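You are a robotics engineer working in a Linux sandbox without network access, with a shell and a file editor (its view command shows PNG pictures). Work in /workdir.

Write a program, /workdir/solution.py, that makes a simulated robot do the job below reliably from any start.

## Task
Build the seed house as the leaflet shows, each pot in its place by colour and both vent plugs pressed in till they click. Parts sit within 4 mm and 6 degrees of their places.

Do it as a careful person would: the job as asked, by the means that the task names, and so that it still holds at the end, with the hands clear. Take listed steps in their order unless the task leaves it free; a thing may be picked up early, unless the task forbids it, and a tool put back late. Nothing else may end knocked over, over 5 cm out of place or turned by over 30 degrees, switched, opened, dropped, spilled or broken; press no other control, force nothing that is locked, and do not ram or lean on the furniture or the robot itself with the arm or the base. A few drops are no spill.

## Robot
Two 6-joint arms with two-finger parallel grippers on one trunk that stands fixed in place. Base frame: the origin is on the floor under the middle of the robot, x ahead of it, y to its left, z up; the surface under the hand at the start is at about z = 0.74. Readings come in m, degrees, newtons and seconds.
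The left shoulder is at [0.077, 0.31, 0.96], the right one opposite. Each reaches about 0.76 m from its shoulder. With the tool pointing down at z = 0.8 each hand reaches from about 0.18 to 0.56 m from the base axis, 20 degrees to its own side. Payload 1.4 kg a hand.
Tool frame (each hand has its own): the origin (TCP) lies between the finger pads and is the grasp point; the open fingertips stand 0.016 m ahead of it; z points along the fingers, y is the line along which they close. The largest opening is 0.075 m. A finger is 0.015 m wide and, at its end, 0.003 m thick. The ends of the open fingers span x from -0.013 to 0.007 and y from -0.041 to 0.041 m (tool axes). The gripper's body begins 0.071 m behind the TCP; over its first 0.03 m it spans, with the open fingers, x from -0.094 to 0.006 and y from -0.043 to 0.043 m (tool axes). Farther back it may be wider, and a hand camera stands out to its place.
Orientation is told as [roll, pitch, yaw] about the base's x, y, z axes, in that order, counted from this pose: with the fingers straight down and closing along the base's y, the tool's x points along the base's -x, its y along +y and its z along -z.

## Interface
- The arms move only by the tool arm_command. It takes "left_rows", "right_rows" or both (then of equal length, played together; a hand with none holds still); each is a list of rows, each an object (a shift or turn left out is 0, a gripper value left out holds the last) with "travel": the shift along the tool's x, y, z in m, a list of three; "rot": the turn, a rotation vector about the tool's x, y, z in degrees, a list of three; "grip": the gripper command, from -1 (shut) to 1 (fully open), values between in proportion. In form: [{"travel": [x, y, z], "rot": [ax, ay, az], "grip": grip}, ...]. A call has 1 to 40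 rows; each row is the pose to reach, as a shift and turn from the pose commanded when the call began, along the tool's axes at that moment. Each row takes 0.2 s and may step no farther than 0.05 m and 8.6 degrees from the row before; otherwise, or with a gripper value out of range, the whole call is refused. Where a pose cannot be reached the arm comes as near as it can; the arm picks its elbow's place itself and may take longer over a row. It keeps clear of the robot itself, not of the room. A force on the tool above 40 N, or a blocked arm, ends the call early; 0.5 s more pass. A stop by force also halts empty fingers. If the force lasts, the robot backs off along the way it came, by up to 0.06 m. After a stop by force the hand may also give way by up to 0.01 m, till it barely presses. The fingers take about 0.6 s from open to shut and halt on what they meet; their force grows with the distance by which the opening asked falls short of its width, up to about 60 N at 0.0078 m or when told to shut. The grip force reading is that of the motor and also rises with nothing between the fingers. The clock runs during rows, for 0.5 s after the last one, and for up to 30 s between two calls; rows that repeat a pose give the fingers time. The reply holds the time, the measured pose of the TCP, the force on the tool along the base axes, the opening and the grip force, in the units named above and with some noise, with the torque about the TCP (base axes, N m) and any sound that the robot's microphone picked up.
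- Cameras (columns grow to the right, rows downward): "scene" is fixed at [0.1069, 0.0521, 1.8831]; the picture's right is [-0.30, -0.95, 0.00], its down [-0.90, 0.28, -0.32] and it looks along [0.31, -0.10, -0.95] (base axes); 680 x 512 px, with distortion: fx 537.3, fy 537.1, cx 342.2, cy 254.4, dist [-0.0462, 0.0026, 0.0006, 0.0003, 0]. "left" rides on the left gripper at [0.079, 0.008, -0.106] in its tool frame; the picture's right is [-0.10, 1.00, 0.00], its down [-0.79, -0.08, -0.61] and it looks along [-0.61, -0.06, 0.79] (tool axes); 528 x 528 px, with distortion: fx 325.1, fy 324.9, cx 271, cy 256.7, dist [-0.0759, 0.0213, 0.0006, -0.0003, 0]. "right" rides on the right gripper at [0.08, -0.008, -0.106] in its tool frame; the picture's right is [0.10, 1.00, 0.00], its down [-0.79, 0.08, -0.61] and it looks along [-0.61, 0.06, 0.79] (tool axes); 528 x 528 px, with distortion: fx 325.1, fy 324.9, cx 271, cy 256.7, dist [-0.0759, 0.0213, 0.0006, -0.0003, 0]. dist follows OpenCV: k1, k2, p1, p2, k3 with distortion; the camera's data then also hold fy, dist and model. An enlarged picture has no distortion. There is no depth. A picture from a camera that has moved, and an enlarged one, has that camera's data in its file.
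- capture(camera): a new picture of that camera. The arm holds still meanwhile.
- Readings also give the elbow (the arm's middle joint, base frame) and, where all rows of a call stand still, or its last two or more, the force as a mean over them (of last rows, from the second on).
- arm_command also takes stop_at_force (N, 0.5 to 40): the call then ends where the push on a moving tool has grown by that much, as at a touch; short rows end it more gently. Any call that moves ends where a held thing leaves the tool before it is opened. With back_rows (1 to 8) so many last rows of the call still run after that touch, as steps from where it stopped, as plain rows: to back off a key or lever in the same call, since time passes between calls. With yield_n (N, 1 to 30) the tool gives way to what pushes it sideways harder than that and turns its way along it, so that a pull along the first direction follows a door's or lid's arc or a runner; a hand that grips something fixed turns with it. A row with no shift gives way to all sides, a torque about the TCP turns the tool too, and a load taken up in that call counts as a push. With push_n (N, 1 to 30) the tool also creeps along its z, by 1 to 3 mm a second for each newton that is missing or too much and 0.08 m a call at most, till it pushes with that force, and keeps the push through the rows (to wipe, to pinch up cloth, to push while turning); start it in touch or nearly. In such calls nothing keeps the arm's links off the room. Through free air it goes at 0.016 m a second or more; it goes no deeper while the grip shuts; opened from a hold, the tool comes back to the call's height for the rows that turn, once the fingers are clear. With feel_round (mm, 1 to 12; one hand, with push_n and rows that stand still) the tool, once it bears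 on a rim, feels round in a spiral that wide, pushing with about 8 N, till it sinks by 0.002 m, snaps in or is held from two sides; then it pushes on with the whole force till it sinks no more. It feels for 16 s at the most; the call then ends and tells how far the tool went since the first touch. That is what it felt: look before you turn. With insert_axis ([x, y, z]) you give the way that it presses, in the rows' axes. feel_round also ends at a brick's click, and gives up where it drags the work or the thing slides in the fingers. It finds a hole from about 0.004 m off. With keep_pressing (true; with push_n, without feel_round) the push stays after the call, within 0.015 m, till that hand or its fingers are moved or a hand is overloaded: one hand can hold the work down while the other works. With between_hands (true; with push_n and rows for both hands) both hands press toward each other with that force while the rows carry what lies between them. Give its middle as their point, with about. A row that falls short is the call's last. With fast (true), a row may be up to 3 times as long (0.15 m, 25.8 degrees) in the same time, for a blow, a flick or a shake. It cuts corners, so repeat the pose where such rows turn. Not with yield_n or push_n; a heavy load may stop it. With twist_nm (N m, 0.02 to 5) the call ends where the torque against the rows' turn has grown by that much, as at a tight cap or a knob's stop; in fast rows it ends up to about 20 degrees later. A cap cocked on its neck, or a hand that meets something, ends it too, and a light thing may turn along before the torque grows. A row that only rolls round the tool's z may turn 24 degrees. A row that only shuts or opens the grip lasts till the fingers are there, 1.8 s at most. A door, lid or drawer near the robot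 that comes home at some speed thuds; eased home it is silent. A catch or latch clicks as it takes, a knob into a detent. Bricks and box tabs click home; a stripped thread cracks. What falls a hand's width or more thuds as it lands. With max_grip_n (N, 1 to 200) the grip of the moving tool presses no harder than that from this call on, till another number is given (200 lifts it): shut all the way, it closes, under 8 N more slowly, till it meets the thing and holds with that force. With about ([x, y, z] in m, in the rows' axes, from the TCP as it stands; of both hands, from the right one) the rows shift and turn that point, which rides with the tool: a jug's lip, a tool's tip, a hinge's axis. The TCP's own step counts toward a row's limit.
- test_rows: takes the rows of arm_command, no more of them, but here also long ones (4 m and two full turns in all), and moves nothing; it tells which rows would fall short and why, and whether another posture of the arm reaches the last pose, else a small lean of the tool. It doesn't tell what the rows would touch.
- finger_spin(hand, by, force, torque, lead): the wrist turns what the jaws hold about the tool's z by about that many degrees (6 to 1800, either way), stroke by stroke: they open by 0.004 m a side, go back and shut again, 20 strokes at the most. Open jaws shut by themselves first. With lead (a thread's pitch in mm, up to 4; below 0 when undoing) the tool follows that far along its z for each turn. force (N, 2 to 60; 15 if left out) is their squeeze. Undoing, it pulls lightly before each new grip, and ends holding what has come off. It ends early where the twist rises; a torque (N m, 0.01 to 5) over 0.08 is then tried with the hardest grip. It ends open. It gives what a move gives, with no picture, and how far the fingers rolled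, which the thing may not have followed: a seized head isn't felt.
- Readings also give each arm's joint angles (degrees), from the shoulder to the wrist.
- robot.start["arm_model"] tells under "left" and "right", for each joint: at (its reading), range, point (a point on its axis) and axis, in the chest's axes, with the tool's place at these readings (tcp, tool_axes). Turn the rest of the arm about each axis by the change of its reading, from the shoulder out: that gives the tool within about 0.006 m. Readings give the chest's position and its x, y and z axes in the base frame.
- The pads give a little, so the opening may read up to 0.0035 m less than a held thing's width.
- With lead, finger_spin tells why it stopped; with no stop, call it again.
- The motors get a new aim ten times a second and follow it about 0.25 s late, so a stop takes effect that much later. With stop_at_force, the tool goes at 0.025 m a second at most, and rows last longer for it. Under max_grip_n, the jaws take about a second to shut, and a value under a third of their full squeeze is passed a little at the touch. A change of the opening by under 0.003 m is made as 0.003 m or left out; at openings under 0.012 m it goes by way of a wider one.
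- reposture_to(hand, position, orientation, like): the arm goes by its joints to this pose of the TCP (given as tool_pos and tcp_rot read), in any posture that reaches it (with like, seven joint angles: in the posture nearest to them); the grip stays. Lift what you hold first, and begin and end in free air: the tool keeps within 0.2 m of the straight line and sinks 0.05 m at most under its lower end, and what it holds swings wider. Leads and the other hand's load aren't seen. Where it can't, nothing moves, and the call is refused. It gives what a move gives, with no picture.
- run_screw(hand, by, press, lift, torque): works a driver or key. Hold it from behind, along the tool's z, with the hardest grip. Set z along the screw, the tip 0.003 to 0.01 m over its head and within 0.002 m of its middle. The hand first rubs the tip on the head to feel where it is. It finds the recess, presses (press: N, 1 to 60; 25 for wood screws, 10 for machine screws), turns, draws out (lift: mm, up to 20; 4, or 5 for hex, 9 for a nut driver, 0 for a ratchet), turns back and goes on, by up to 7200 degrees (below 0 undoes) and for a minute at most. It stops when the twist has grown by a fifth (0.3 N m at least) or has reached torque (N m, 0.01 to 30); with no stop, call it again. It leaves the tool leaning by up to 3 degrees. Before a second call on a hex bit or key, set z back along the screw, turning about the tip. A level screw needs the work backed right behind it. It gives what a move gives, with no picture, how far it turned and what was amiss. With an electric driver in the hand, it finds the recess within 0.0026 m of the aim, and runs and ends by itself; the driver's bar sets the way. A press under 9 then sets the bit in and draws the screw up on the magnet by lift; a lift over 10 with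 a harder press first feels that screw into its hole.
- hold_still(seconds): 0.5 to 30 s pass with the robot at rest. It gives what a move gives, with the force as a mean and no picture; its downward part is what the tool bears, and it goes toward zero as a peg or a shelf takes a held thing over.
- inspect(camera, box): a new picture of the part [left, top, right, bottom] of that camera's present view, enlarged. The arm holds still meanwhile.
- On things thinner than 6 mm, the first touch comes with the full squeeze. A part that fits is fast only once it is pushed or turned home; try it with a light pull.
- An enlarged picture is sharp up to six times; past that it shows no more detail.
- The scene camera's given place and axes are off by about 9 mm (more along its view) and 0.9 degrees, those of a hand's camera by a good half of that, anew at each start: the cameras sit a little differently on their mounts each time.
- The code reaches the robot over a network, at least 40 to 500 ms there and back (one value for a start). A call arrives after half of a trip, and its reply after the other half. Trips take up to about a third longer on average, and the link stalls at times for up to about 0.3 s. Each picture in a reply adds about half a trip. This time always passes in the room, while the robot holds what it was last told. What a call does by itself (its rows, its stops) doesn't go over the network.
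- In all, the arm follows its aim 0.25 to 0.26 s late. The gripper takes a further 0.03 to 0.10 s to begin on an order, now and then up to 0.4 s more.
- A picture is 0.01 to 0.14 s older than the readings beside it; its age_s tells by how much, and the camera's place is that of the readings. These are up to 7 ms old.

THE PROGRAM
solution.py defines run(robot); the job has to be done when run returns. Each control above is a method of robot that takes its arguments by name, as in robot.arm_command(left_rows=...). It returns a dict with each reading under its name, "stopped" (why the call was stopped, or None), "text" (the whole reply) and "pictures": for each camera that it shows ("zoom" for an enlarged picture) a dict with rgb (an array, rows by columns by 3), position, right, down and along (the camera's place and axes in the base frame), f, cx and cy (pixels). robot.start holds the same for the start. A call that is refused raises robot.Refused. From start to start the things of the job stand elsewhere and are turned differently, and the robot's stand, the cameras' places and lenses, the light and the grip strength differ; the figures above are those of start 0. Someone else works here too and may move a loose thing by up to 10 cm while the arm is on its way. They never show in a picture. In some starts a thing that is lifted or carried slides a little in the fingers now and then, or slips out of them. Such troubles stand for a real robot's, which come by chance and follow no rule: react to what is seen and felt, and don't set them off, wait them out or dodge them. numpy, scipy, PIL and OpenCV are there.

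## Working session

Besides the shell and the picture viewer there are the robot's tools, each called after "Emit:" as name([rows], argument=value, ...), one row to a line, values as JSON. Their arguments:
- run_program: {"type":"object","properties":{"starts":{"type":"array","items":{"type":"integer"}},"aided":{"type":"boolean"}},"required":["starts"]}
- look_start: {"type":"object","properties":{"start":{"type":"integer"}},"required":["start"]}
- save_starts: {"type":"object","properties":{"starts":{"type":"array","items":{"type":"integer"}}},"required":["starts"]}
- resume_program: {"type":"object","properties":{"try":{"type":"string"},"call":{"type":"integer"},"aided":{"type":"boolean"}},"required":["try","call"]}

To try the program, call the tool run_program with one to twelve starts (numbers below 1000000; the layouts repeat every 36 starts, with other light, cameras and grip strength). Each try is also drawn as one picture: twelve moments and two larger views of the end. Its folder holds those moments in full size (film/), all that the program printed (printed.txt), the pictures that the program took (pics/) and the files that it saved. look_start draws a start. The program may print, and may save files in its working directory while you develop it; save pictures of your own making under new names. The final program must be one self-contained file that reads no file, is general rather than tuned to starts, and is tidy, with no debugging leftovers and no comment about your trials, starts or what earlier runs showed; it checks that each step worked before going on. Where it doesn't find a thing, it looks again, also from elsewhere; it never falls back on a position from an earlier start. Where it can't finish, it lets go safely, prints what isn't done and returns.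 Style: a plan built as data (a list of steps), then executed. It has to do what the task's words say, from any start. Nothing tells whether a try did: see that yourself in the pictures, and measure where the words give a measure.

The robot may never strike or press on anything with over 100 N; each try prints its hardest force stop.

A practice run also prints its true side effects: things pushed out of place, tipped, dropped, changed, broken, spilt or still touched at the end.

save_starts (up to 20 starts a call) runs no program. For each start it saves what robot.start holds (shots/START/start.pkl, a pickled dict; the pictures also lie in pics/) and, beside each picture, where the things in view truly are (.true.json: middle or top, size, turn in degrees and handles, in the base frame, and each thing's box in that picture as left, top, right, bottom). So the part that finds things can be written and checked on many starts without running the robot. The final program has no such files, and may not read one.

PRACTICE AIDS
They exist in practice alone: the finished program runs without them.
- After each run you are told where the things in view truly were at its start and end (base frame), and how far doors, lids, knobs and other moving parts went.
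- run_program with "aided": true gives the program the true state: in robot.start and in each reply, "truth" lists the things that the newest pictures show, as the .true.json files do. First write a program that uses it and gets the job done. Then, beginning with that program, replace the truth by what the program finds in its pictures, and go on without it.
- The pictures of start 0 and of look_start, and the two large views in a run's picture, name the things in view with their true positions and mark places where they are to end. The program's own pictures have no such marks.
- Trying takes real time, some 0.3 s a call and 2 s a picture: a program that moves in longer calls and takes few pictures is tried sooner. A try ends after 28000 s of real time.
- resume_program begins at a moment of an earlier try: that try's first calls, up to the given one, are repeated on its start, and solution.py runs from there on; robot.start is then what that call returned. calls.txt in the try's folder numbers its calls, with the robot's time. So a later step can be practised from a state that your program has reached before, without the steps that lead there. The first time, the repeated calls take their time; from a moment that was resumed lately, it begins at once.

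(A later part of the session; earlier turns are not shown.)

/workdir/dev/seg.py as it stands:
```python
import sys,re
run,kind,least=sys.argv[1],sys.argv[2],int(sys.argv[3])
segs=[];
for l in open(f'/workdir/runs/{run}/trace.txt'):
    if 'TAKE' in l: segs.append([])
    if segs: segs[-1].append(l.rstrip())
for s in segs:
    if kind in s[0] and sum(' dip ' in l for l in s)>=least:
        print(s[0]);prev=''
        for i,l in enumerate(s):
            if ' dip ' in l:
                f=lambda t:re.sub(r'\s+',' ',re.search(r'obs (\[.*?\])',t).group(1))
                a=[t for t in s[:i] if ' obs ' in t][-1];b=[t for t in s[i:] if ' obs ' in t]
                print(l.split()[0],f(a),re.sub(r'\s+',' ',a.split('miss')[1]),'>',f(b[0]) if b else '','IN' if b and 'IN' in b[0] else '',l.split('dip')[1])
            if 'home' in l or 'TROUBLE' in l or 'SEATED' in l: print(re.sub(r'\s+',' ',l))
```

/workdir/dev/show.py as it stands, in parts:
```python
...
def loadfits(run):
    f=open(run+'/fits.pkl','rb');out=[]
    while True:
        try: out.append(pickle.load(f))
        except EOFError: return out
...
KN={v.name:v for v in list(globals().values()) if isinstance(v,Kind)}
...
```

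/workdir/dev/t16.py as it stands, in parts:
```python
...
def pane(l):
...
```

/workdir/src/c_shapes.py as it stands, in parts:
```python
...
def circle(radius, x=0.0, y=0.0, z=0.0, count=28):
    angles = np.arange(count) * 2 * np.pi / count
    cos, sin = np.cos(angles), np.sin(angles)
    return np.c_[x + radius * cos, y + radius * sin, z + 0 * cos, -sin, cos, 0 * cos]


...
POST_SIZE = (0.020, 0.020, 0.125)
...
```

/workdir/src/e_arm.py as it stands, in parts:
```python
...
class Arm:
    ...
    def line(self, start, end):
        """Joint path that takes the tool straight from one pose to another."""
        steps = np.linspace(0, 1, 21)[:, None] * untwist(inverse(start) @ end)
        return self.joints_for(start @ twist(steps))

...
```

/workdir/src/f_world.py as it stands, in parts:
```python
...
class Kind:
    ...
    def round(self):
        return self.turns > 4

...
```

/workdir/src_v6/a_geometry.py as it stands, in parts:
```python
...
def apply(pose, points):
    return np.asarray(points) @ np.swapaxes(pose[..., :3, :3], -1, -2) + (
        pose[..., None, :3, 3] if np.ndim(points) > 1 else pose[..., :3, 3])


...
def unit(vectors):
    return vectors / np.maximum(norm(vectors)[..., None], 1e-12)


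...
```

View /workdir/pics/a.png

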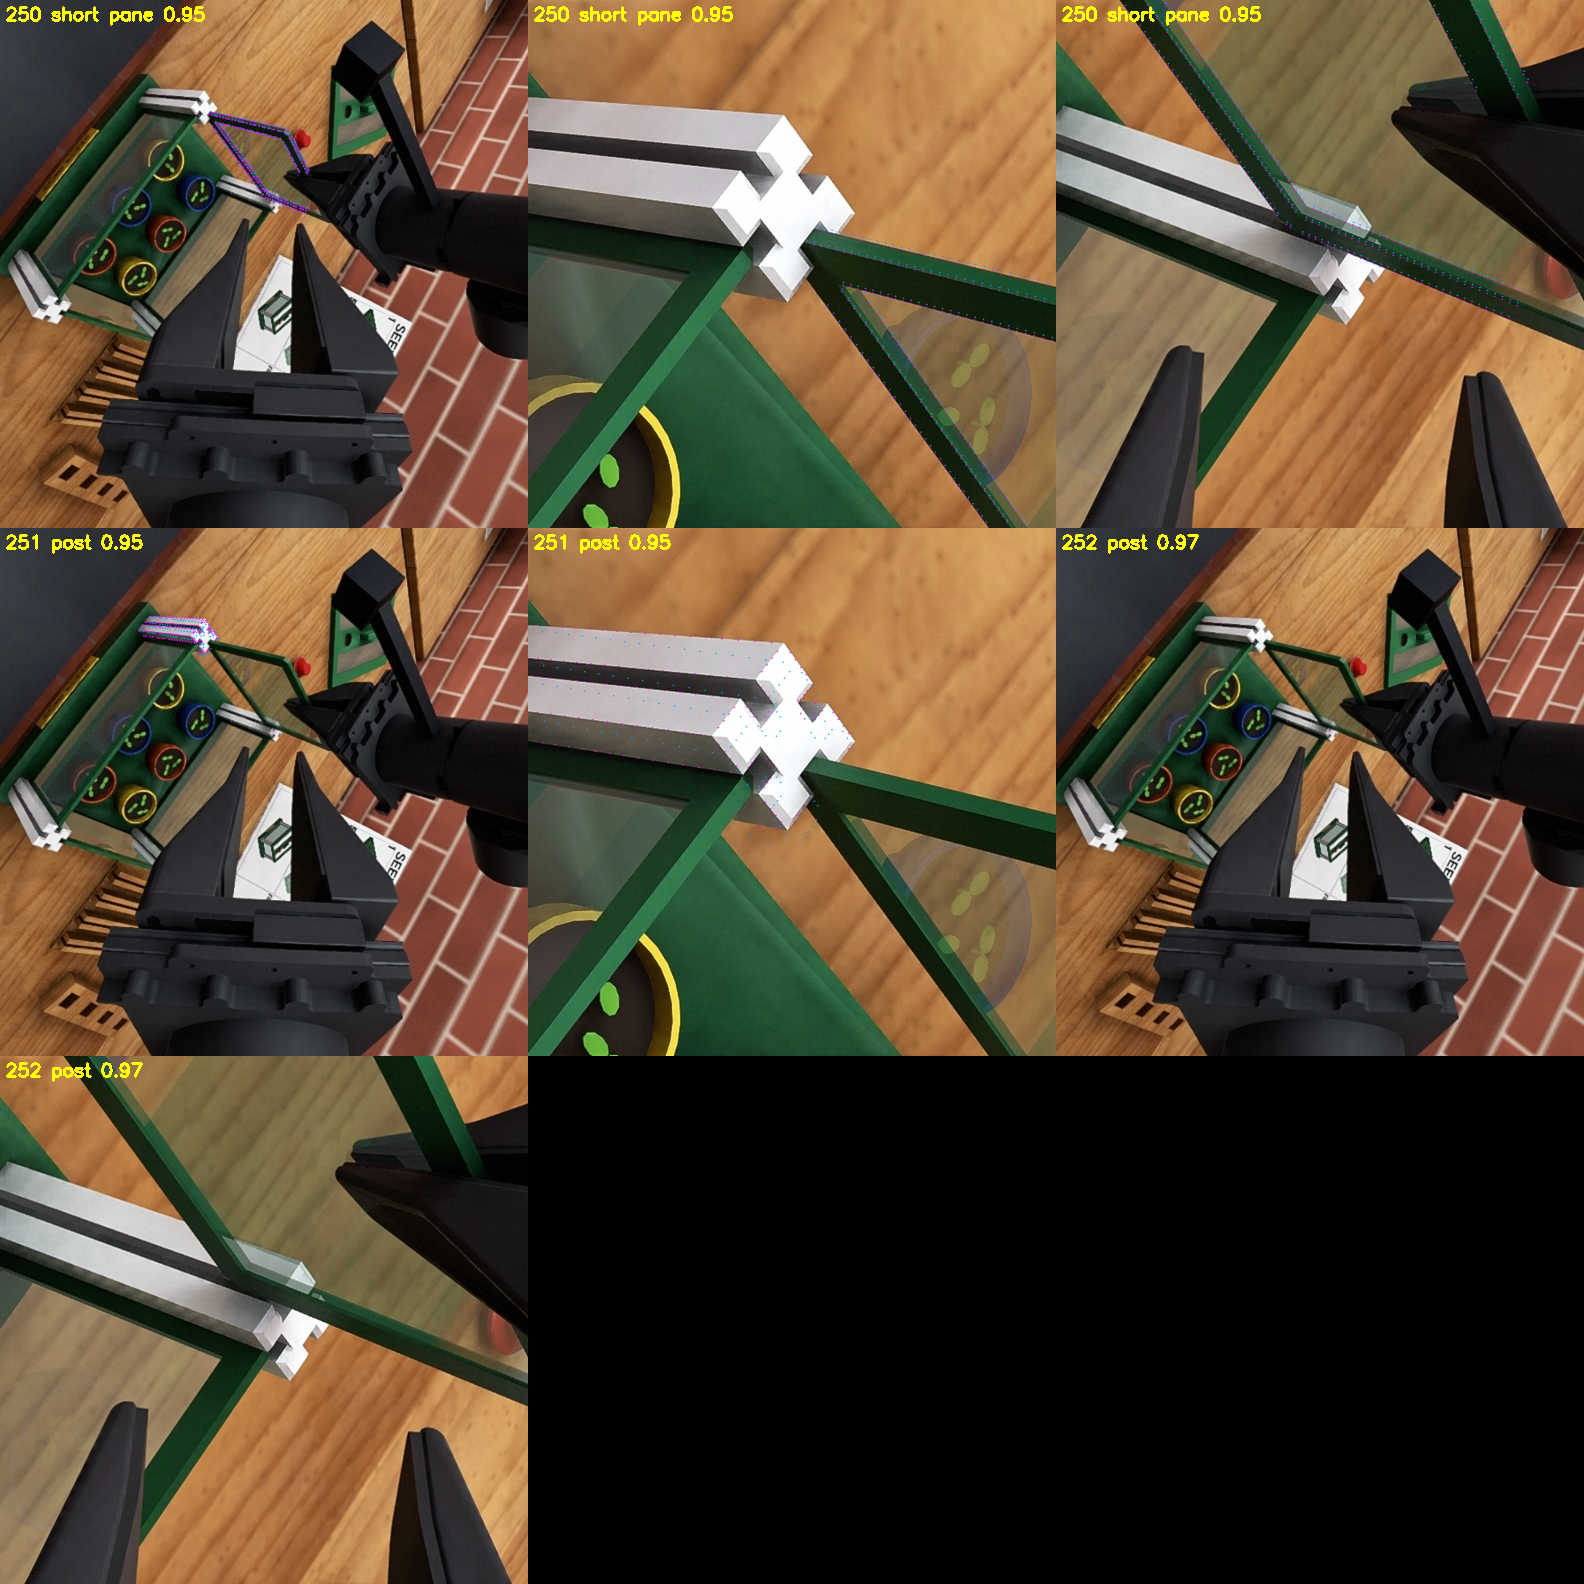

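```bash
cd /workdir && awk '$1>=520 && $1<=560' runs/046_start129/trace.txt | cut -c1-160; python3 dev/seg.py 046_start135 "short pane" 6 | cut -c1-200;  python3 dev/seg.py 046_start110 "short pane" 6 | cut -c1-200; python3 dev/seg.py 046_start127 "long pane" 6 | cut -c1-200
```

```text
 520       fit base 0.67 147 [ 1.  -4.2  1.4 -0.3 -0.3 -0.6] #367
 520       fit short pane 0.88 691 [-0.   0.2  0.2  0.   0.  -0. ] #368
 520       fit post 0.84 250 [-0.6  0.3  1.2  0.4 -0.3  0.5] #369
 520       fit post 0.91 192 [ 0.1  0.3  0.5  0.6 -0.3  0.5] #370
 520    obs [ 3.7 -0.8  7.2 -0.5 -1.5 -0.2] new [-0.   0.2  0.2] miss [ 0.8  0.1 -0.5] 
 521    dip [-2.5  0.7  0. ]
 524       fit base 0.68 146 [ 1.  -4.2  1.5 -0.3 -0.4 -0.6] #371
 524       fit short pane 0.89 693 [ 0.2  0.5  0.4 -0.   0.   0.1] #372
 524       fit post 0.86 254 [-0.6  0.3  1.  -0.1  0.5  0.6] #373
 524       fit post 0.86 185 [-0.   0.1  0.5  0.8  0.8  0.9] #374
 524    obs [ -2.7  -0.  -13.8   1.    2.6  -0.2] new [0.2 0.5 0.4] miss [ 1.  -2.8 -0.6] IN
 525    home True [ 0.1 -2.   2.  -0.   0.2  0. ]
 525   let go [ 1.4 -2.8  7.5] [ 0.5  0.8  1.5 -1.5  0.3  0.1]
 528       fit base 0.63 138 [ 1.1 -4.6  1.3 -0.4 -0.2 -0.7] #375
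 528       fit short pane 0.71 150 [ 0.   0.1  1.5  0.2 -0.   0.2] #376
 528   SEATED short pane [ 0.   0.1  1.5  0.2 -0.   0.2]
 528 TAKE short pane left cost 0.10 lean 25 [ 0.39 -0.13] -> [ 0.32 -0.04  0.77]
 528 STATE s528
 531       fit short pane 0.88 348 [-1.3  0.2  2.5 -0.7  0.1  1.5] #377
 533   closed 0.0021 off [-0.1  0.   2.7  0.1  0.1  0. ]
 539       fit base 0.77 264 [-3.1 -3.5 -0.7 -0.2  0.3 -0.4] #378
 539       fit short pane 0.83 671 [-4.4  0.8 -4.   1.1 -0.7 -0.5] #379
 539       fit post 0.84 349 [-0.3 -0.2  0.1 -0.8 -0.6  0.5] #380
 539       fit post 0.78 350 [ 0.  -0.5  0.4  0.2 -0.7 -0. ] #381
 539    obs [-5.7  5.5 12.   2.  -0.  -0.9] new [-4.4  0.8 -4. ] miss [-3.6 10.8 -2.4] 
 546       fit base 0.76 267 [-3.3 -3.5 -0.5 -0.1  0.4 -0.4] #382
 546       fit short pane 0.85 676 [ 0.3 -0.3  0.6 -0.   0.  -0. ] #383
 546       fit post 0.89 345 [-0.3 -0.3 -0.1 -0.9 -0.6  0.5] #384
 546       fit post 0.88 311 [-0.  -0.3  0.3  0.2 -0.6 -0.2] #385
 546    obs [ 0.8 -2.1  8.9 -0.5 -0.5 -0.2] new [ 0.3 -0.3  0.6] miss [-0.1 -0.8 -0.6] 
 547    dip [-0.3  0.2  0.3]
 550       fit base 0.72 248 [-3.4 -3.5 -0.1 -0.1  0.2 -0.4] #386
 550       fit short pane 0.85 616 [ 0.3  0.7  0.  -0.1 -0.1  0.1] #387
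 550       fit post 0.85 330 [-0.2 -0.4 -0.4 -1.2 -0.3  1.1] #388
 550       fit post 0.84 306 [ 0.  -0.3  0.3 -0.2 -0.7 -0.4] #389
 550    obs [-1.3  0.5 -7.3  1.2  0.9 -0.3] new [0.3 0.7 0. ] miss [-0.2 -1.3 -0.7] IN
 551    home True [ 0.2 -2.1  1.  -0.1  0.   0.1]
 551   let go [-0.6 -3.9  4.8] [ 0.3  0.7  1.4 -1.2  0.5 -0.2]
 554       fit base 0.77 126 [-3.3 -3.4 -0.1 -0.1  0.1 -0.5] #390
 554       fit short pane 0.68 209 [ 0.3 -0.5  2.9  0.5 -1.3  0.1] #391
 554   SEATED short pane [ 0.3 -0.5  2.9  0.5 -1.3  0.1]
 554 STATE s554
 554 STEP put the roof on cpu 135
 554 TAKE roof left cost 0.04 lean 5 [0.46 0.51] -> [0.32 0.07 0.86]
 554 STATE s554
 557       fit roof 0.93 228 [ 0.1  1.7 -2.2 -0.1 -1.2  0.4] #392
 559   closed 0.0138 off [-1.9  0.   3.3 -0.3  0.4 -0.2]
 450 TAKE short pane right cost 0.02 lean 15 [ 0.43 -0.25] -> [ 0.35 -0.18  0.77]
474 [ 3. -0. 8.2 -0.1 -1.7 -0.1]  [ 0.4 -0.5 -0.2] > [ 4.2 0.5 6.1 -0.3 -1.8 -0.1]   [-4.3 -2.4  5. ]
484 [ 3.7 0.2 6.1 0.3 -1.3 0. ]  [ 1. -0.1 0. ] > [ 6.1 0.9 6.3 0. -1.6 -0.1]   [-6.  -2.1  4.9]
498 [ 3.1 -0.1 6.5 0.4 -1.5 -0. ]  [ 0.7 -0.6 -0. ] > [ 5.5 0.5 6.2 0. -1.5 0.1]   [-4.2 -1.9  6. ]
511 [ 2.6 -0.6 5.3 0.5 -0.9 -0.1]  [ 0.6 -1.2 -0.2] > [ 5.4 0.5 6.3 0.2 -1.2 0. ]   [-5.5 -1.8  6.1]
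524 [ 1.6 0.5 6.9 0.4 -1.2 -0.1]  [-0.2 0.3 -0.4] > [ 2. 0.1 -8.4 -0.1 1. 0.5]   [3.4 1.7 1.8]
534 [ 2. -0.4 7.8 0.5 -1.6 0. ]  [-0. -1.1 0.1] > [ 3.6 -0. 4.3 0.2 -1.5 0.1]   [-5.3 -1.9  6.6]
549 [ 1.8 0.4 6.2 0.2 -0.9 0.1]  [0. 0.2 0.4] > [ 2.4 0.4 -13.3 -0.4 1.7 0.5]   [ 0.7 -0.3  0.6]
565 [-0. -0.1 9. 0.3 -1.9 -0.2]  [-1.2 -0.7 -0.6] > [-0.6 -0.4 5.6 0.1 0.2 -0.1]   [-2.  -0.2 10.1]
576 [ 3.4 0.8 7.5 0.3 -1.5 0. ]  [0.7 0.6 0. ] > [ 3.3 0.1 -12.5 -0.3 1.5 0.6]   [2.1 0.7 2.6]
591 [-0.3 1. 6.7 0. -2.3 -0.5]  [-1.1 1. -1.2] > [ -2.3 0.4 -12. -0.7 0.9 -0.8]   [1.  0.6 2.7]
606 [ 4.5 0.1 7.9 0.1 -1.9 0.2]  [ 1.2 -0.3 0.5] > [ 7. 0.9 5.4 -0.1 -2.1 0.2]   [-3.6 -1.1  8.3]
 610 TROUBLE the short pane does not go in
625 [ 1.5 1. 7.3 0.4 -1.6 0.2]  [-0.2 0.9 0.5] > [-1.9 0.1 -8.4 -0. 1.3 0.1] IN  [-0.6 -0.1  0.2]
 629 home True [ 0.3 1.6 1.4 0.2 0. -0.1]
 632 SEATED short pane [-0.7 0.8 -0.7 0.8 -0.4 1. ]
 472 TAKE short pane left cost 0.11 lean 35 [ 0.4  -0.14] -> [0.38 0.14 0.77]
491 [ 2. -0.2 6.3 -0.7 -1.5 -0.1]  [ 0.3 0.4 -0.3] > [-2.7 -0.5 -8.6 0.2 0.8 -0.6]   [-1.6  1.3  0.1]
502 [ 1.1 0. 5. -0.3 -0.6 0.4]  [-0. 0.6 1. ] > [-3.1 -0.4 -8.4 0.5 1.8 -0.5]   [-1.6 -0.5  0.4]
519 [ 2.2 0.2 5.3 -0.4 -1.1 0.3]  [0.5 0.9 0.9] > [ -3.1 -0.5 -10.9 0.6 1.5 -0.7]   [-6.5  3.2 -2.4]
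543 [ 0.8 -0.8 7.5 -0.5 -0.4 -0.2]  [-0.5 -0.3 -0.6] > [ -4. -0.5 -12.7 0.8 2.9 -0.4]   [-4.5  3.7 -1.5]
560 [-1.1 -0.4 5.2 -0.7 -1. 0.3]  [-1.2 0. 0.7] > [ -5.3 -0.1 -11.6 0.4 1.6 0.4]   [-0.7  0.5  0.8]
575 [ 2.2 -1.6 7.5 -0.8 -1.2 -0.1]  [ 0.2 -1.5 -0.3] > [ -2.8 -0.6 -13.2 0.4 1.9 -0.6]   [-0.3  0.1  0.9]
590 [ 2.3 0.9 4.9 -0.3 -0.8 0.3]  [0.6 1.9 0.7] > [11.3 -0.9 1.8 -0.3 -1.5 1. ]   [-2.3  1.4  4.8]
604 [ 1.9 -0.9 5.2 -0.5 -1.4 0.3]  [ 0.3 -0.7 0.8] > [ -3. -0.4 -13.2 0.5 1.4 -0.6]   [-0.7  1.3 -0.4]
621 [ 2.1 0.2 6. -0.2 -0.8 -0.3]  [ 0.4 0.9 -0.7] > [ 0.3 0. -11.3 0.8 1.7 -1. ]   [-0.9 -0.6  2.2]
638 [-0.8 0.3 6.4 -0.5 -1.5 0.1]  [-1.2 1.1 0.2] > [ 3.8 1. -7.5 0.2 -0.3 0.7]   [-0.2  0.1  2.7]
 650 TROUBLE the short pane does not go in
664 [ 1.7 -0.1 6.2 -0.7 -1.4 -0.1]  [ 0.1 0.5 -0.4] > [-3.6 -1.2 -5.1 0.5 0.7 0.2]   [-0.4 -0.6  1.3]
678 [ 2.7 0. 6. -1.4 -1. 0. ]  [0.6 0.7 0.1] > [-1.1 0.3 -7.1 -0.8 1.1 -0. ] IN  [ 2.4 -1.8  1.9]
 682 home True [-0.4 -1. 0.6 -0.3 0.2 0. ]
 685 SEATED short pane [ 0.4 -0.6 3.7 0.8 -1.2 -0.9]
 342 TAKE long pane left cost 0.07 lean 15 [ 0.37 -0.08] -> [0.32 0.21 0.77]
371 [ 1.9 -1.1 7.7 -1.4 -1.9 -0.1]  [-0.3 -0.5 -0.2] > [-2.2 -0. -8.2 -0.3 1.5 0. ]   [ 0.   0.9 -1.1]
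388 [ 2.1 0.1 6.2 -1.5 -1.7 -0.1]  [ 0.1 1.1 -0.3] > [ 2. 0.7 -9.5 -0.5 1. -0.4]   [-1.5  1.2 -0.7]
404 [ 2.1 -0.7 7. -0.7 -1.6 -0.1]  [-0.1 0.1 -0.5] > [ 1.4 0.1 -8.1 0.1 1.9 0.1]   [-3.  -0.4 -0.9]
422 [ 2.7 -0.9 7.5 -0.8 -2.8 -0. ]  [ 0.1 -0.2 0. ] > [ -2.3 -0.5 -11.2 0.6 1.3 0. ]   [-2.7  1.  -0.6]
439 [ 0.7 -0.1 6.3 -0.9 -2.3 0. ]  [-0.7 0.8 0.2] > [ -2.9 0.6 -13. 0.3 1.8 0.8]   [-6.8  0.1 -2.8]
455 [ 3.8 -1.6 6.9 -0.9 -2. -0.1]  [ 0.8 -1.2 -0.4] > [ -2. -0.2 -14.1 0.6 2.7 0. ]   [ 1.3 -0.2  0.3]
472 [-0.1 -0.4 6.1 -0.7 -1.7 0. ]  [-1.1 0.4 0. ] > [ -3. 0.5 -13.9 0.6 2.5 0.6]   [-3.6  2.7 -2.9]
487 [ 0.6 -1.2 7. -0.3 -1. 0. ]  [-0.8 -0.6 0.1] > [ -3.1 0.5 -13.3 1. 3.1 0.4]   [-1.2  1.3 -0.6]
503 [ 3.4 -0.6 6.9 -0.1 -1.8 -0.1]  [ 0.6 0.2 -0.4] > [ 2. 0.5 -11.6 0.9 1.7 -0.3]   [-1.6  0.8 -0.4]
514 [ 0.7 -0.7 7.2 -0.7 -2.3 0.1]  [-0.8 0.2 0.4] > [ -2.9 0.2 -11.8 0.6 1.5 0.4]   [-1.6  0.8 -1.3]
 518 TROUBLE the long pane does not go in
532 [ 0.1 -0.9 5.8 -0.6 -1. -0.2]  [-0.9 -0.4 -0.7] > [-3.1 0.3 -9.9 0.5 2.3 0. ]   [-2.7  1.3 -1.9]
547 [ 1.2 -0.8 6.4 -0.7 -1.7 -0. ]  [-0.4 -0.1 -0.2] > [-2.6 0.4 -9.2 0.5 1.6 0.1]   [-1.2 -1.  -1. ]
561 [ 2.9 -0.6 5.6 -0.6 -1.8 -0. ]  [ 0.5 0. -0. ] > [-1.9 0.4 -9.8 0.6 1.5 0.1] IN  [-2.3  0.3 -2. ]
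 565 home True [ 0.3 -0.7 1. 0. 0.2 -0. ]
 568 SEATED long pane [-0.1 0.5 1.5 0.5 0.8 0. ]
```

```bash
cd /workdir && cat src/e_arm.py
```

```text
# ---------------------------------------------------------------- one arm: calibration and motion

CAMERA_MOUNT = {'left': twist([0.0794, 0.0078, -0.1063, -0.4965, -0.5476, 1.6028]),
                'right': twist([0.0795, -0.0078, -0.1068, -0.5336, -0.4838, 1.4161])}
# The errors of an arm: joint zeros (6), sag of shoulder and elbow (2), play of the swing joint (1),
# the camera's seat on the hand (6) and the shoulder's place (3).
ERROR_MEAN = np.r_[np.zeros(6), 0.02, 0.19, -0.16, np.zeros(9)]
ERROR_SPREAD = np.r_[0.55, 0.15, 0.2, 2.2, 1.5, 2.6, 0.03, 0.17, 0.05,
                     0.003, 0.003, 0.0056, [0.005] * 3, 0.0012, 0.001, 0.0008]
CAMERA_ERRORS = slice(9, 15)
JOINT_NOISE = np.array([0.06, 0.06, 0.06, 0.08, 0.08, 0.08])


def true_root(side, errors):
    """Where the shoulder seems to be: the tool's place reads true in one posture."""
    posture = np.array([0.6 * SIDE[side], 26.5, 65.3, 88.2, 0, -13.5 * SIDE[side]])
    right, wrong = forward(np.zeros(3), np.array([posture, posture + errors[:6]]))[:, :3, 3]
    return shoulder(side) + [-0.0026, 0.0015 * SIDE[side], -0.0016] + errors[15:] + right - wrong


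def true_joints(errors, read, lead=0.0):
    """Where the joints are when they read so; lead (-1 to 1) is the way the swing last went."""
    joints = read + errors[:6]
    joints[..., 0] += errors[8] * lead
    joints[..., 1:3] += errors[6:8] * (gravity_load(read) - [8.5, 5.2])
    return joints


def stride(first, second):
    """Distance and angle between poses."""
    step = untwist(inverse(first) @ second)
    return norm(step[..., :3]), np.degrees(norm(step[..., 3:]))


class Arm:
    """Moves and looks in true room coordinates, learning its own errors from a landmark."""

    def __init__(self, robot, side):
        self.robot, self.side = robot, side
        self.prior, self.prior_root = ERROR_MEAN.copy(), np.diag(ERROR_SPREAD)
        self.learn(np.zeros(18), np.eye(18))
        self.sightings, self.setbacks, self.clicks = [], [], 0
        self.load, self.in_hand, self.taken_from, self.lead = None, None, None, 0.0
        self.note(robot.start)
        self.aim = self.read.copy()

    def learn(self, values, doubt):
        """Takes on new errors, given in units of their prior spread."""
        self.errors = self.prior + self.prior_root @ values
        self.error_doubt = self.prior_root @ doubt @ self.prior_root.T
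        self.root = true_root(self.side, self.errors)
        self.mount = CAMERA_MOUNT[self.side] @ twist(self.errors[CAMERA_ERRORS])

    def ask(self, control, **arguments):
        """Calls a control of the robot and listens for a click."""
        reply = getattr(self.robot, control)(**arguments)
        self.clicks += 'snap' in reply.get('heard', '')
        return reply

    def note(self, reply):
        tool = shift(*reply[f'{self.side}_tool_pos'])
        tool[:3, :3] = Rotation.from_euler('xyz', reply[f'{self.side}_tcp_rot'], True).as_matrix()
        self.read = backward(shoulder(self.side), tool @ DOWN)
        self.opening = reply[f'{self.side}_grip_width']
        self.force = np.array(reply[f'{self.side}_force'])

    def tool_at(self, joints):
        return forward(self.root, joints)

    def joints_for(self, tool):
        return backward(self.root, tool)

    @property
    def joints(self):
        return true_joints(self.errors, self.read, self.lead)

    @property
    def tool(self):
        return self.tool_at(self.joints)

    def readings_for(self, joints):
        read = joints - self.errors[:6]
        for _ in range(2):
            read = read + joints - true_joints(self.errors, read)
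        return read

    def camera(self, errors, read, lead):
        tool = forward(true_root(self.side, errors), true_joints(errors, read, lead))
        return tool @ CAMERA_MOUNT[self.side] @ twist(errors[CAMERA_ERRORS])

    def camera_motion(self, read, lead):
        """How the camera's pose changes with each of the errors."""
        pose = self.camera(self.errors, read, lead)
        moved = [self.camera(self.errors + step, read, lead) for step in 1e-5 * np.eye(18)]
        return 1e5 * np.moveaxis(untwist(inverse(pose) @ np.array(moved)), 0, -1)

    def jitter(self):
        """Covariance of the camera's pose that no calibration takes away."""
        poses = self.tool_at(self.joints + np.diag(JOINT_NOISE)) @ self.mount
        steps = untwist(inverse(self.tool @ self.mount) @ poses)
        return steps.T @ steps

    def ignorance(self, joints):
        """How much a landmark seen from these joint angles would tell about the errors."""
        motion = self.camera_motion(joints, 0) / np.array([0.001] * 3 + [0.003] * 3)[:, None]
        return np.linalg.slogdet(np.eye(6) + motion @ self.error_doubt @ motion.swapaxes(-1, -2))[1]

    def look(self, region=None):
        """A picture from the hand, or an enlarged region of it."""
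        if region is None:
            picture = Picture(self.ask('capture', camera=self.side)['pictures'][self.side])
            tool = picture.pose @ inverse(CAMERA_MOUNT[self.side])
            self.read = backward(shoulder(self.side), tool)
        else:
            reply = self.ask('inspect', camera=self.side, box=[float(edge) for edge in region])
            picture = Picture(reply['pictures']['zoom'])
        told = forward(shoulder(self.side), self.read) @ CAMERA_MOUNT[self.side]
        picture.pose = self.tool @ self.mount @ inverse(told) @ picture.pose
        motion = self.camera_motion(self.read, self.lead)
        picture.doubt = motion @ self.error_doubt @ motion.T + self.jitter()
        picture.blinds = placed(gripper_solids(self.opening), self.tool, 0.0015)
        return picture

    def solids(self):
        """What of this arm may hide things from the other hand's camera."""
        frames = link_frames(self.root, self.joints)
        return (placed(gripper_solids(self.opening) + WRIST_SOLIDS, frames[-1], 0.003)
                + placed([box((FOREARM + 0.12, 0.08, 0.09), FOREARM / 2, 0, 0.015)], frames[2]))

    def find_fingers(self, picture):
        """Learns how the camera sits on the hand from the open fingers in its picture."""
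        picture.pose, picture.blinds = CAMERA_MOUNT[self.side], []
        carry = adjoint(picture.pose)
        doubt = np.diag(ERROR_SPREAD[CAMERA_ERRORS] ** 2)
        fit = fit_pose([picture], finger_shape(), np.eye(4), carry @ doubt @ carry.T)
        if fit.agreement < 0.6:
            return False
        doubt = np.linalg.inv(carry.T @ fit.information @ carry + np.linalg.inv(doubt))
        doubt += spread(0.0004, 0.0005, 0.1, 0.1)
        self.prior[CAMERA_ERRORS] = untwist(inverse(fit.pose @ picture.pose) @ picture.pose)
        self.prior_root[CAMERA_ERRORS, CAMERA_ERRORS] = np.linalg.cholesky(doubt)
        self.learn(np.zeros(18), np.eye(18))
        return True

    def sight(self, picture, fit):
        """Notes how the landmark was seen."""
        seen = inverse(picture.pose) @ fit.pose
        carry = adjoint(inverse(seen))
        doubt = (np.linalg.inv(fit.information) * 2 + carry @ self.jitter() @ carry.T
                 + spread(0.0001, 0.0003, 0.1, 0.03))
        weight = np.linalg.inv(np.linalg.cholesky(doubt))
        self.sightings.append((self.read, self.lead, seen, weight))

    def reset_aim(self):
        """Makes the robot's commanded pose a known one, right where the hand is."""
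        tool = forward(shoulder(self.side), self.read)
        angles = Rotation.from_matrix((tool @ DOWN)[:3, :3]).as_euler('xyz', True)
        self.aim = self.read.copy()
        self.note(self.ask('reposture_to', hand=self.side, position=tool[:3, 3].tolist(),
                           orientation=angles.tolist()))

    def send(self, aims, opening=None):
        """Plays joint aims as rows, one each 0.2 s."""
        aims = np.vstack([self.aim, aims])
        swing = self.read[0]
        poses = self.tool_at(aims)
        far, angle = stride(poses[:-1], poses[1:])
        pieces = np.ceil(np.maximum(far / 0.047, angle / 8.1) + 1e-9).astype(int)
        aims = np.vstack([np.linspace(a, b, n + 1)[1:] for a, b, n in zip(aims, aims[1:], pieces)])
        grip = {} if opening is None else {'grip': float(np.clip(2 * opening / OPENING - 1, -1, 1))}
        for chunk in np.array_split(aims, (len(aims) + 39) // 40):
            steps = untwist(inverse(self.tool_at(self.aim)) @ self.tool_at(chunk))
            rows = [{'travel': step[:3].tolist(), 'rot': np.degrees(step[3:]).tolist(), **grip}
                    for step in steps]
            reply = self.ask('arm_command', **{f'{self.side}_rows': rows})
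            self.note(reply)
            self.aim = chunk[-1]
            if reply['stopped'] or 'out of reach' in reply['text']:
                self.reset_aim()
                cause = reply['stopped'] or 'out of reach'
                raise Trouble(f'the {self.side} arm fell short: {cause}')
        if np.abs(aims[:, 0] - swing).max() > 2 * FRICTION_LAG[0]:
            self.lead = np.clip((self.aim[0] - self.read[0]) / 0.15, -1, 1)
        else:
            self.lead = np.clip(self.lead - (self.read[0] - swing) / ERROR_MEAN[8], -1, 1)

    def paced(self, path, speed):
        """Joint angles along a path, one set per row, easing in and out."""
        poses = self.tool_at(path)
        far, angle = stride(poses[:-1], poses[1:])
        cost = np.r_[0, np.cumsum(np.maximum(far, angle * 0.0045) + 1e-9)]
        count = int(cost[-1] / (0.2 * speed)) + 2
        time = np.arange(1, count + 1) / count
        along = cost[-1] * (time - 0.05 * np.sin(2 * np.pi * time))
        return np.stack([np.interp(along, cost, joint) for joint in path.T], 1)

    def leading(self, joints):
        """Aims that run ahead of the wanted joint angles by the lag that friction causes."""
        reads, last = self.readings_for(joints), self.readings_for(self.joints)
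        lead, aims = np.clip((self.aim - self.read) / FRICTION_LAG, -1, 1), []
        for read in reads:
            lead, last = np.clip(lead + (read - last) / 0.12, -1, 1), read
            aims.append(read + lead * (FRICTION_LAG - self.errors[8] * np.eye(6)[0]))
        return np.array(aims)

    def follow(self, paths, speed=0.16, opening=None, rest=1):
        """Runs along joint paths, pausing between them."""
        rows = [self.paced(path, speed) for path in paths]
        rows = [part for leg in rows for part in (leg, leg[-1])] + [rows[-1][-1]] * rest
        self.send(self.leading(np.vstack(rows)), opening)

    def line(self, start, end):
        """Joint path that takes the tool straight from one pose to another."""
        steps = np.linspace(0, 1, 21)[:, None] * untwist(inverse(start) @ end)
        return self.joints_for(start @ twist(steps))

    def slide_to(self, tool, speed=0.06):
        self.follow([self.line(self.tool, tool)], speed, rest=2)

    def set_fingers(self, opening):
        self.send([self.aim] * 2, opening)

    def holds(self):
        return 0.35 * self.load.kind.width < self.opening < self.load.kind.opening - 0.012


def calibrate(arms, landmark):
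    """Refits the arms' errors to all their sightings of a thing on the table; returns its pose."""
    data = [[np.array(column) for column in zip(*arm.sightings)] for arm in arms]

    def stands(values):
        return standing(*(values[-3:] * [0.01, 0.01, 1]))

    def misfit(values):
        rows = [values[:-3]]
        for arm, own, (read, lead, seen, weight) in zip(arms, values[:-3].reshape(-1, 18), data):
            poses = arm.camera(arm.prior + arm.prior_root @ own, read, lead) @ seen
            off = (weight @ untwist(inverse(stands(values)) @ poses)[..., None])[..., 0]
            rows.append((off / (1 + norm(off)[:, None] ** 2 / 30) ** 0.3).ravel())
        return np.concatenate(rows)

    start = np.r_[np.zeros(18 * len(arms)), landmark[:2, 3] / 0.01, heading(landmark)]
    result = least_squares(misfit, start, method='lm', max_nfev=25 * len(start))
    doubt = np.linalg.inv(result.jac.T @ result.jac)
    for index, arm in enumerate(arms):
        own = slice(18 * index, 18 * index + 18)
        arm.learn(result.x[own], doubt[own, own])
    return stands(result.x)
```

```bash
cd /workdir && cat > dev/window.py <<'EOF'
exec(open('/workdir/dev/show.py').read().split("if __name__")[0])
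import re
rows=[]
def nums(s): return np.array([float(v) for v in s.strip('[] ').split()])
for d in sys.argv[1:]:
    F=loadfits(d);L=open(d+'/trace.txt').read().split('\n');last=None;dipped=False
    for n,l in enumerate(L):
        if ' dip ' in l: dipped=True
        elif ' obs ' in l:
            cur=None
            if 'fit post' in L[n-1] and 'fit post' in L[n-2] and 'pane' in L[n-3]:
                i=int(L[n-1].split('#')[1]);pane,posts=F[i-2],[F[i-1],F[i]]
                heads=np.array([apply(p['fit'],[0,0,POST_SIZE[2]]) for p in posts])
                x=unit((heads[1]-heads[0])*[1,1,0]);R=np.array([x,np.cross([0,0,1],x),[0,0,1]])
                length=KN[pane['kind']].blocks[0].size[0]
                ends=apply(pane['fit'],np.outer([-.5,.5],[length,0,0]))
                if (ends[1]-ends[0])@x<0: ends=ends[::-1]
                a,c,h=((ends-heads)@R.T).T*1000
                g=re.findall(r'\[.*?\]',l)
                cur=dict(a=a,c=c,h=h,obs=nums(g[0]),miss=nums(g[2]),IN='IN' in l,kind=pane['kind'][0],run=d[5:],call=int(l.split()[0]),fit=i-2)
                if dipped and last: rows.append((last,cur))
            last=cur;dipped=False
pickle.dump(rows,open('dev/window.pkl','wb'));print(len(rows))
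EOF
python3 dev/window.py runs/034_start* runs/039_start* runs/046_start*
cat > dev/w2.py <<'EOF'
import pickle,numpy as np
import matplotlib;matplotlib.use('Agg');import matplotlib.pyplot as plt
rows=pickle.load(open('dev/window.pkl','rb'))
fig,ax=plt.subplots(1,3,figsize=(18,7))
for b,a in rows:
    x0=b['miss'][0]*2;slope=(b['obs'][0]-x0)/b['obs'][2];s=np.sign(slope)
    col='g' if a['IN'] else 'r' if a['h'].max()>-3 else 'b'
    acr=abs(b['miss'][1])+abs(b['miss'][2])*.6
    ax[0].scatter(np.ptp(b['a']),x0*s,c=col,s=15+abs(slope)*150,marker='o' if acr<1.2 else 'x',alpha=.6)
    ax[1].scatter(abs(slope),a['obs'][2],c=col,alpha=.6)
    ax[2].scatter(b['miss'][1]*.7,b['miss'][2],c=col,alpha=.6)
ax[0].set_xlabel('ptp');ax[0].set_ylabel('x0 toward trailing');ax[1].set_xlabel('slope');ax[1].set_ylabel('depth');ax[2].set_xlabel('across mm');ax[2].set_ylabel('yaw miss')
for a in ax:a.grid()
plt.tight_layout();plt.savefig('pics/w.png',dpi=80)
EOF
python3 dev/w2.py || python3 -c "import matplotlib"
```

```text
317Traceback (most recent call last):
  File "/workdir/dev/w2.py", line 2, in <module>
    import matplotlib;matplotlib.use('Agg');import matplotlib.pyplot as plt
    ^^^^^^^^^^^^^^^^^
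ModuleNotFoundError: No module named 'matplotlib'
Traceback (most recent call last):
  File "<string>", line 1, in <module>
    import matplotlib
ModuleNotFoundError: No module named 'matplotlib'
```

```bash
cd /workdir && cat > dev/w2.py <<'EOF'
import pickle,numpy as np,cv2
rows=pickle.load(open('dev/window.pkl','rb'))
def panel(xr,yr,xs,ys,title):
    im=np.full((600,600,3),255,np.uint8)
    P=lambda x,y:(int(30+(x-xr[0])/(xr[1]-xr[0])*560),int(570-(y-yr[0])/(yr[1]-yr[0])*550))
    for x in np.arange(xr[0],xr[1]+1e-9,xs): cv2.line(im,P(x,yr[0]),P(x,yr[1]),(220,)*3);cv2.putText(im,'%g'%round(x,2),(P(x,0)[0]-8,590),0,.4,(0,0,0))
    for y in np.arange(yr[0],yr[1]+1e-9,ys): cv2.line(im,P(xr[0],y),P(xr[1],y),(220,)*3);cv2.putText(im,'%g'%round(y,2),(0,P(0,y)[1]),0,.4,(0,0,0))
    cv2.putText(im,title,(60,14),0,.5,(0,0,0));return im,P
A=panel((4,22),(-5,5),2,1,'ptp / x0 toward trailing');B=panel((0,.6),(-16,8),.1,2,'slope / depth');C=panel((-2,2),(-2,2),.5,.5,'across mm / yaw miss')
for b,a in rows:
    x0=b['miss'][0]*2;slope=(b['obs'][0]-x0)/b['obs'][2];s=np.sign(slope)
    col=(0,160,0) if a['IN'] else (0,0,255) if a['h'].max()>-3 else (255,0,0)
    acr=abs(b['miss'][1])+abs(b['miss'][2])*.6
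    cv2.circle(A[0],A[1](np.ptp(b['a']),x0*s),int(2+abs(slope)*10),col,-1 if acr<1.2 else 1)
    cv2.circle(B[0],B[1](abs(slope),a['obs'][2]),3,col,-1)
    cv2.circle(C[0],C[1](b['miss'][1]*.7,b['miss'][2]),3,col,-1)
cv2.imwrite('pics/w.png',np.hstack([A[0],B[0],C[0]]))
EOF
python3 dev/w2.py; python3 dev/show.py runs/046_start135 $(awk '$1==477 && /fit short/' runs/046_start135/trace.txt | sed 's/.*#//')
```

```text
(no output)
```

View /workdir/pics/w.png

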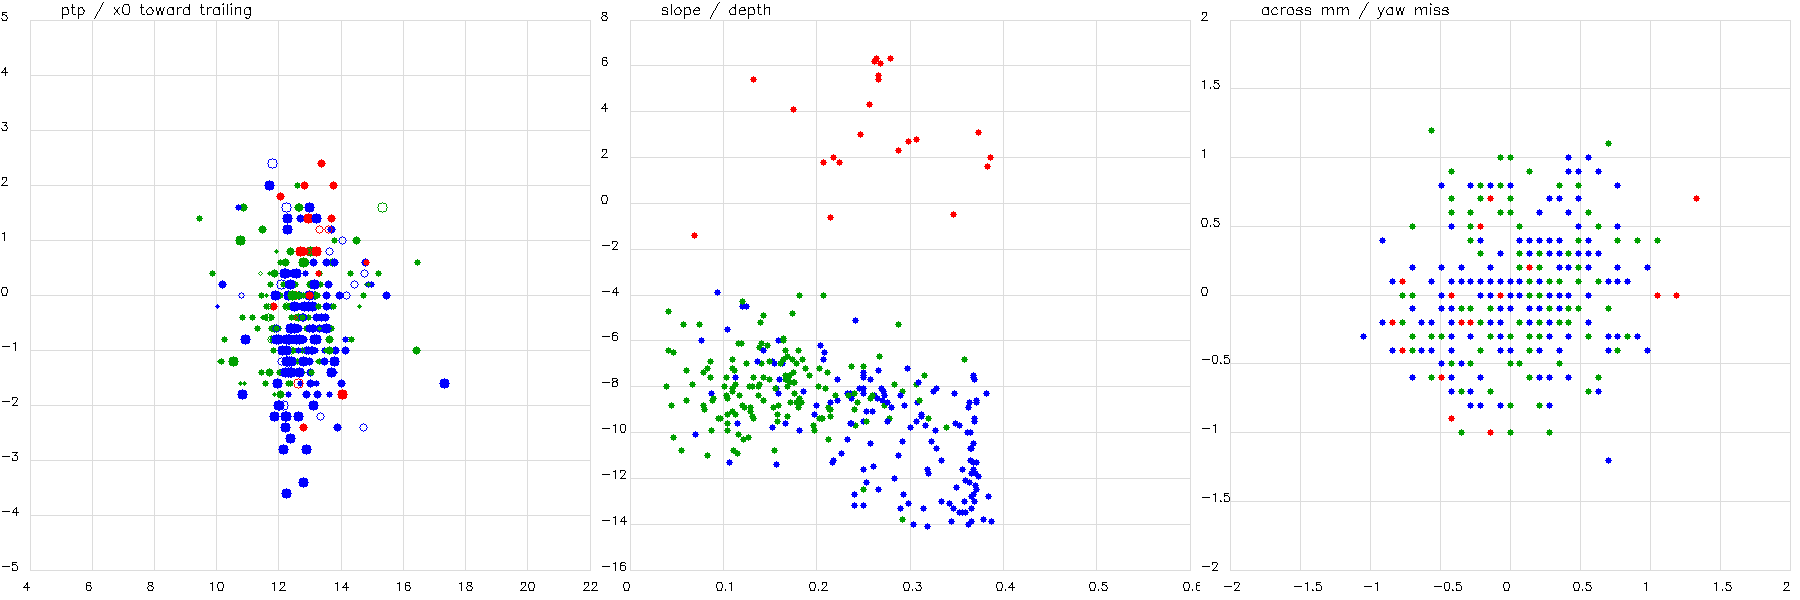

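View /workdir/pics/a.png

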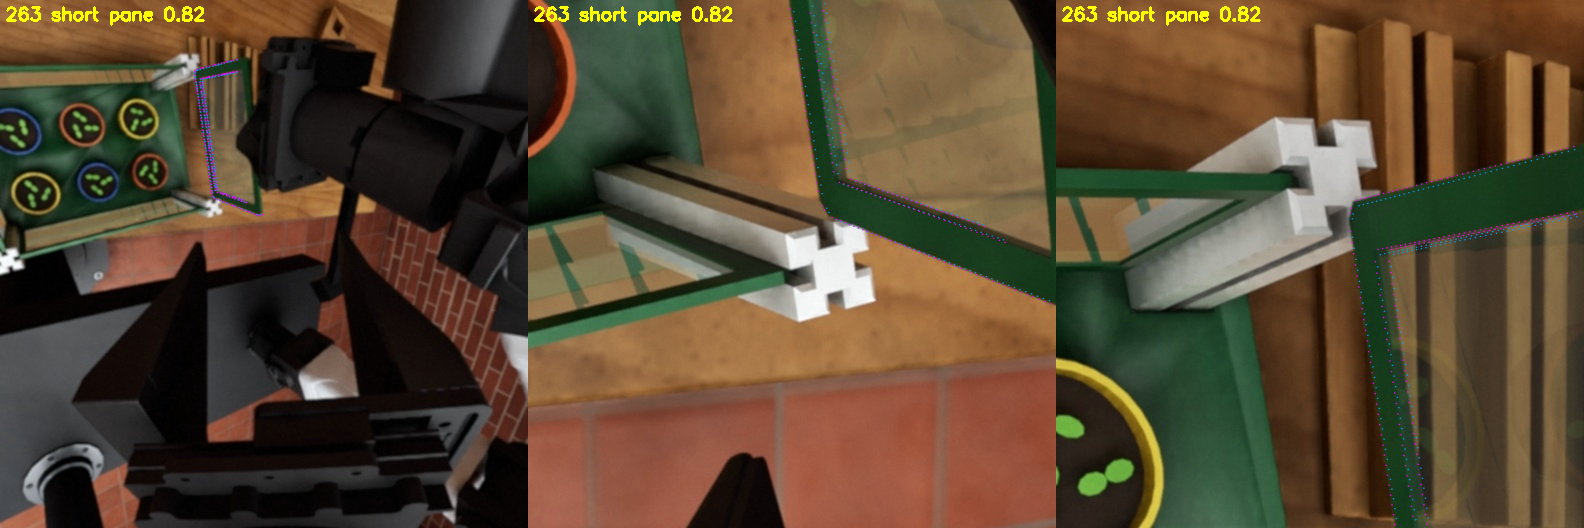

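```bash
cd /workdir && awk '$1>=450 && $1<=490' runs/046_start135/trace.txt | cut -c1-160; sed -n '/def register/,/def blinds/p' src/f_world.py | head -80; sed -n '/def measure/,/^    def /p' src/f_world.py; python3 dev/show.py runs/046_start135 262 264 265
```

```text
 450       fit base 0.8 70 [ 3.4  1.7  1.2  0.  -0.1 -0.1] #247
 450       fit short pane 0.55 185 [ 0.2 -0.5  3.4 -1.2 -0.6  0.4] #248
 450   SEATED short pane [ 0.2 -0.5  3.4 -1.2 -0.6  0.4]
 450 TAKE short pane right cost 0.02 lean 15 [ 0.43 -0.25] -> [ 0.35 -0.18  0.77]
 450 STATE s450
 453       fit short pane 0.96 301 [ 0.8  1.5  0.3 -0.   0.   0.1] #249
 455   closed 0.0021 off [ 3.4  0.   4.3  0.  -0.5 -0. ]
 462       fit base 0.62 124 [ 5.7 -0.1  0.6 -0.  -0.2 -0.3] #250
 462       fit short pane 0.81 593 [ 5.8  6.2  2.6 -0.6 -0.1  0.8] #251
 462       fit post 0.47 241 [ 0.1 -0.   0.2 -2.2 -2.  -0.1] #252
 462       fit post 0.52 257 [-0.3 -0.2  0.1  0.2 -2.4  0.6] #253
 462    obs [-1.3  9.1 20.8 -0.6  0.1 -1.2] new [5.8 6.2 2.6] miss [-3.3 11.7 -3.4] 
 468       fit base 0.62 124 [ 5.5  0.   0.5  0.1 -0.2 -0.4] #254
 468       fit short pane 0.82 564 [ 1.1 -1.   0.1 -0.   0.1 -0. ] #255
 468       fit post 0.52 258 [ 0.1  0.1  0.2 -2.2 -2.1  0. ] #256
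 468       fit post 0.54 259 [-0.2 -0.  -0.2  0.2 -2.6  0.6] #257
 468    obs [ 2.3 -1.1  5.7 -0.1 -1.4 -0.1] new [ 1.1 -1.   0.1] miss [ 0.4 -1.9 -0.3] 
 473       fit base 0.65 125 [ 6.   0.1 -0.3  0.1 -0.1 -0.1] #258
 473       fit short pane 0.85 561 [-0.3  0.3  1.3 -0.3 -0.  -0.3] #259
 473       fit post 0.49 256 [-0.   0.1  0.1 -1.8 -1.6 -0.3] #260
 473       fit post 0.47 257 [-0.3 -0.1  0.2  0.1 -1.8 -0.1] #261
 473    obs [ 3.  -0.   8.2 -0.1 -1.7 -0.1] new [-0.3  0.3  1.3] miss [ 0.4 -0.5 -0.2] 
 474    dip [-4.3 -2.4  5. ]
 477       fit base 0.74 121 [ 6.  -0.  -1.4  0.  -0.  -0. ] #262
 477       fit short pane 0.82 572 [ 0.9  1.1  1.  -0.  -0.4 -0.1] #263
 477       fit post 0.49 269 [-0.2  0.2 -0.1 -1.5 -1.6 -0.4] #264
 477       fit post 0.54 257 [-0.4 -0.1  0.   0.3 -4.8 -0.1] #265
 477    obs [ 4.2  0.5  6.1 -0.3 -1.8 -0.1] new [0.9 1.1 1. ] miss [ 1.3  0.4 -0.2] 
 483       fit base 0.71 126 [ 5.5  0.3 -0.4  0.1 -0.1 -0. ] #266
 483       fit short pane 0.8 589 [-0.8  0.  -1.3  0.3  0.2  0.2] #267
 483       fit post 0.49 273 [-0.1  0.2 -0.  -1.5 -1.6 -0.3] #268
 483       fit post 0.5 260 [-0.2 -0.1  0.   0.2 -2.3 -0.1] #269
 483    obs [ 3.7  0.2  6.1  0.3 -1.3  0. ] new [-0.8  0.  -1.3] miss [ 1.  -0.1  0. ] 
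 484    dip [-6.  -2.1  4.9]
 487       fit base 0.71 121 [ 5.8  0.3 -1.  -0.  -0.  -0.1] #270
 487       fit short pane 0.82 604 [ 0.4  0.4  1.3 -0.2 -0.3  0.1] #271
 487       fit post 0.51 277 [ 0.1 -0.1  0.2 -1.5 -1.7 -0.3] #272
 487       fit post 0.57 251 [-0.4 -0.2 -0.   0.4 -4.8 -0.1] #273
 487    obs [ 6.1  0.9  6.3  0.  -1.6 -0.1] new [0.4 0.4 1.3] miss [ 2.2  1.  -0.2] 
    def register(self, pictures, doubt):
        """Corrects the pictures' pose by the base, which is taken to be where it is believed."""
        fit = self.measure(self.base, pictures, doubt)
        if not fit.good:
            raise self.base.missing()
        carry = adjoint(inverse(pictures[0].pose) @ self.base.pose)
        doubt = carry @ np.linalg.inv(fit.information + 1e4 * np.eye(6)) @ carry.T
        for picture in pictures:
            picture.move(self.base.pose @ inverse(fit.pose))
            picture.doubt = doubt

    def move_house(self, pose):
        """Notes a new place of the base and of all that is built on it."""
        change = standing(*pose[:2, 3], heading(pose)) @ inverse(self.base.pose)
        for thing in self.things:
            if thing is self.base or thing.built_in:
                thing.pose = change @ thing.pose

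    def viewpoints(self, arm, points, near, far):
        """Joint angles from which most points show above the fingers, and the share that does."""
        around, down, spin, sideways, upward, distance = self.random.uniform(
            [0, 5, 0, -15, -30, near], [360, 70, 360, 15, -5, far], (20000, 6)).T
        cameras = (shift(*points.mean(0)) @ turn('z', around) @ turn('y', 180 + down)
                   @ shift(z=-distance) @ turn('z', spin) @ turn('x', upward) @ turn('y', sideways))
        local = apply(inverse(cameras), points)
        aside, below = np.abs(local[..., 0] / local[..., 2]), local[..., 1] / local[..., 2]
        framed = np.mean((aside < 0.68) & (below > -0.68) & (below < 0.5 * aside - 0.16), 1)
        joints = arm.joints_for(cameras @ inverse(arm.mount))
        usable = (framed > 0.6) & (joint_room(arm.readings_for(joints)) > 8)
        return joints[usable], framed[usable]

    def go_to_see(self, arm, points, but=(), liking=None, near=0.2, far=0.5, their_path=()):
        """Takes the hand's camera to where it sees the points well, clear of the other arm's path.

        The liking scores joint angles together with the directions in which they look.
        """
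        joints, framed = self.viewpoints(arm, points, near, far)
        eyes = (arm.tool_at(joints) @ arm.mount)[:, :3, 3]
        towards = points.mean(0) - eyes
        score = 14 * framed - 10 * norm(towards) - np.abs(joints - arm.joints).max(1) / 100
        score += liking(joints, unit(towards)) if liking else 0
        order = []
        for batch in np.array_split(np.argsort(-score), len(score) // 200 + 1):
            if len(order) < 60:
                batch = batch[self.clearance(arm, joints[batch], arm.opening) > 0.025]
                for theirs in their_path:
                    batch = batch[self.arms_gap(arm, joints[batch], theirs) > 0.02]
                order += list(batch)
        blinds = self.blinds(but) + self.other(arm).solids()
        order = sorted(order[:60],
                       key=lambda i: 8 * hidden(eyes[i], points, blinds).mean() - score[i])
        for index in order[:8]:
            legs = self.route(arm, joints[index], arm.opening, effort=150)
            if legs:
                return arm.follow(legs, rest=2)
        raise Trouble(f'the {arm.side} arm finds no place to look from')
    def measure(self, thing, pictures, doubt, tries=4):
        """Fits a thing where it is believed to be, allowing for the camera's own error."""
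        carry = adjoint(inverse(thing.pose) @ pictures[0].pose)
        doubt = thing.kind.doubt(doubt + carry @ pictures[0].doubt @ carry.T)
        return fit_pose(pictures, thing.kind.shape, thing.pose, doubt, self.blinds([thing]), tries)

    def register(self, pictures, doubt):
```

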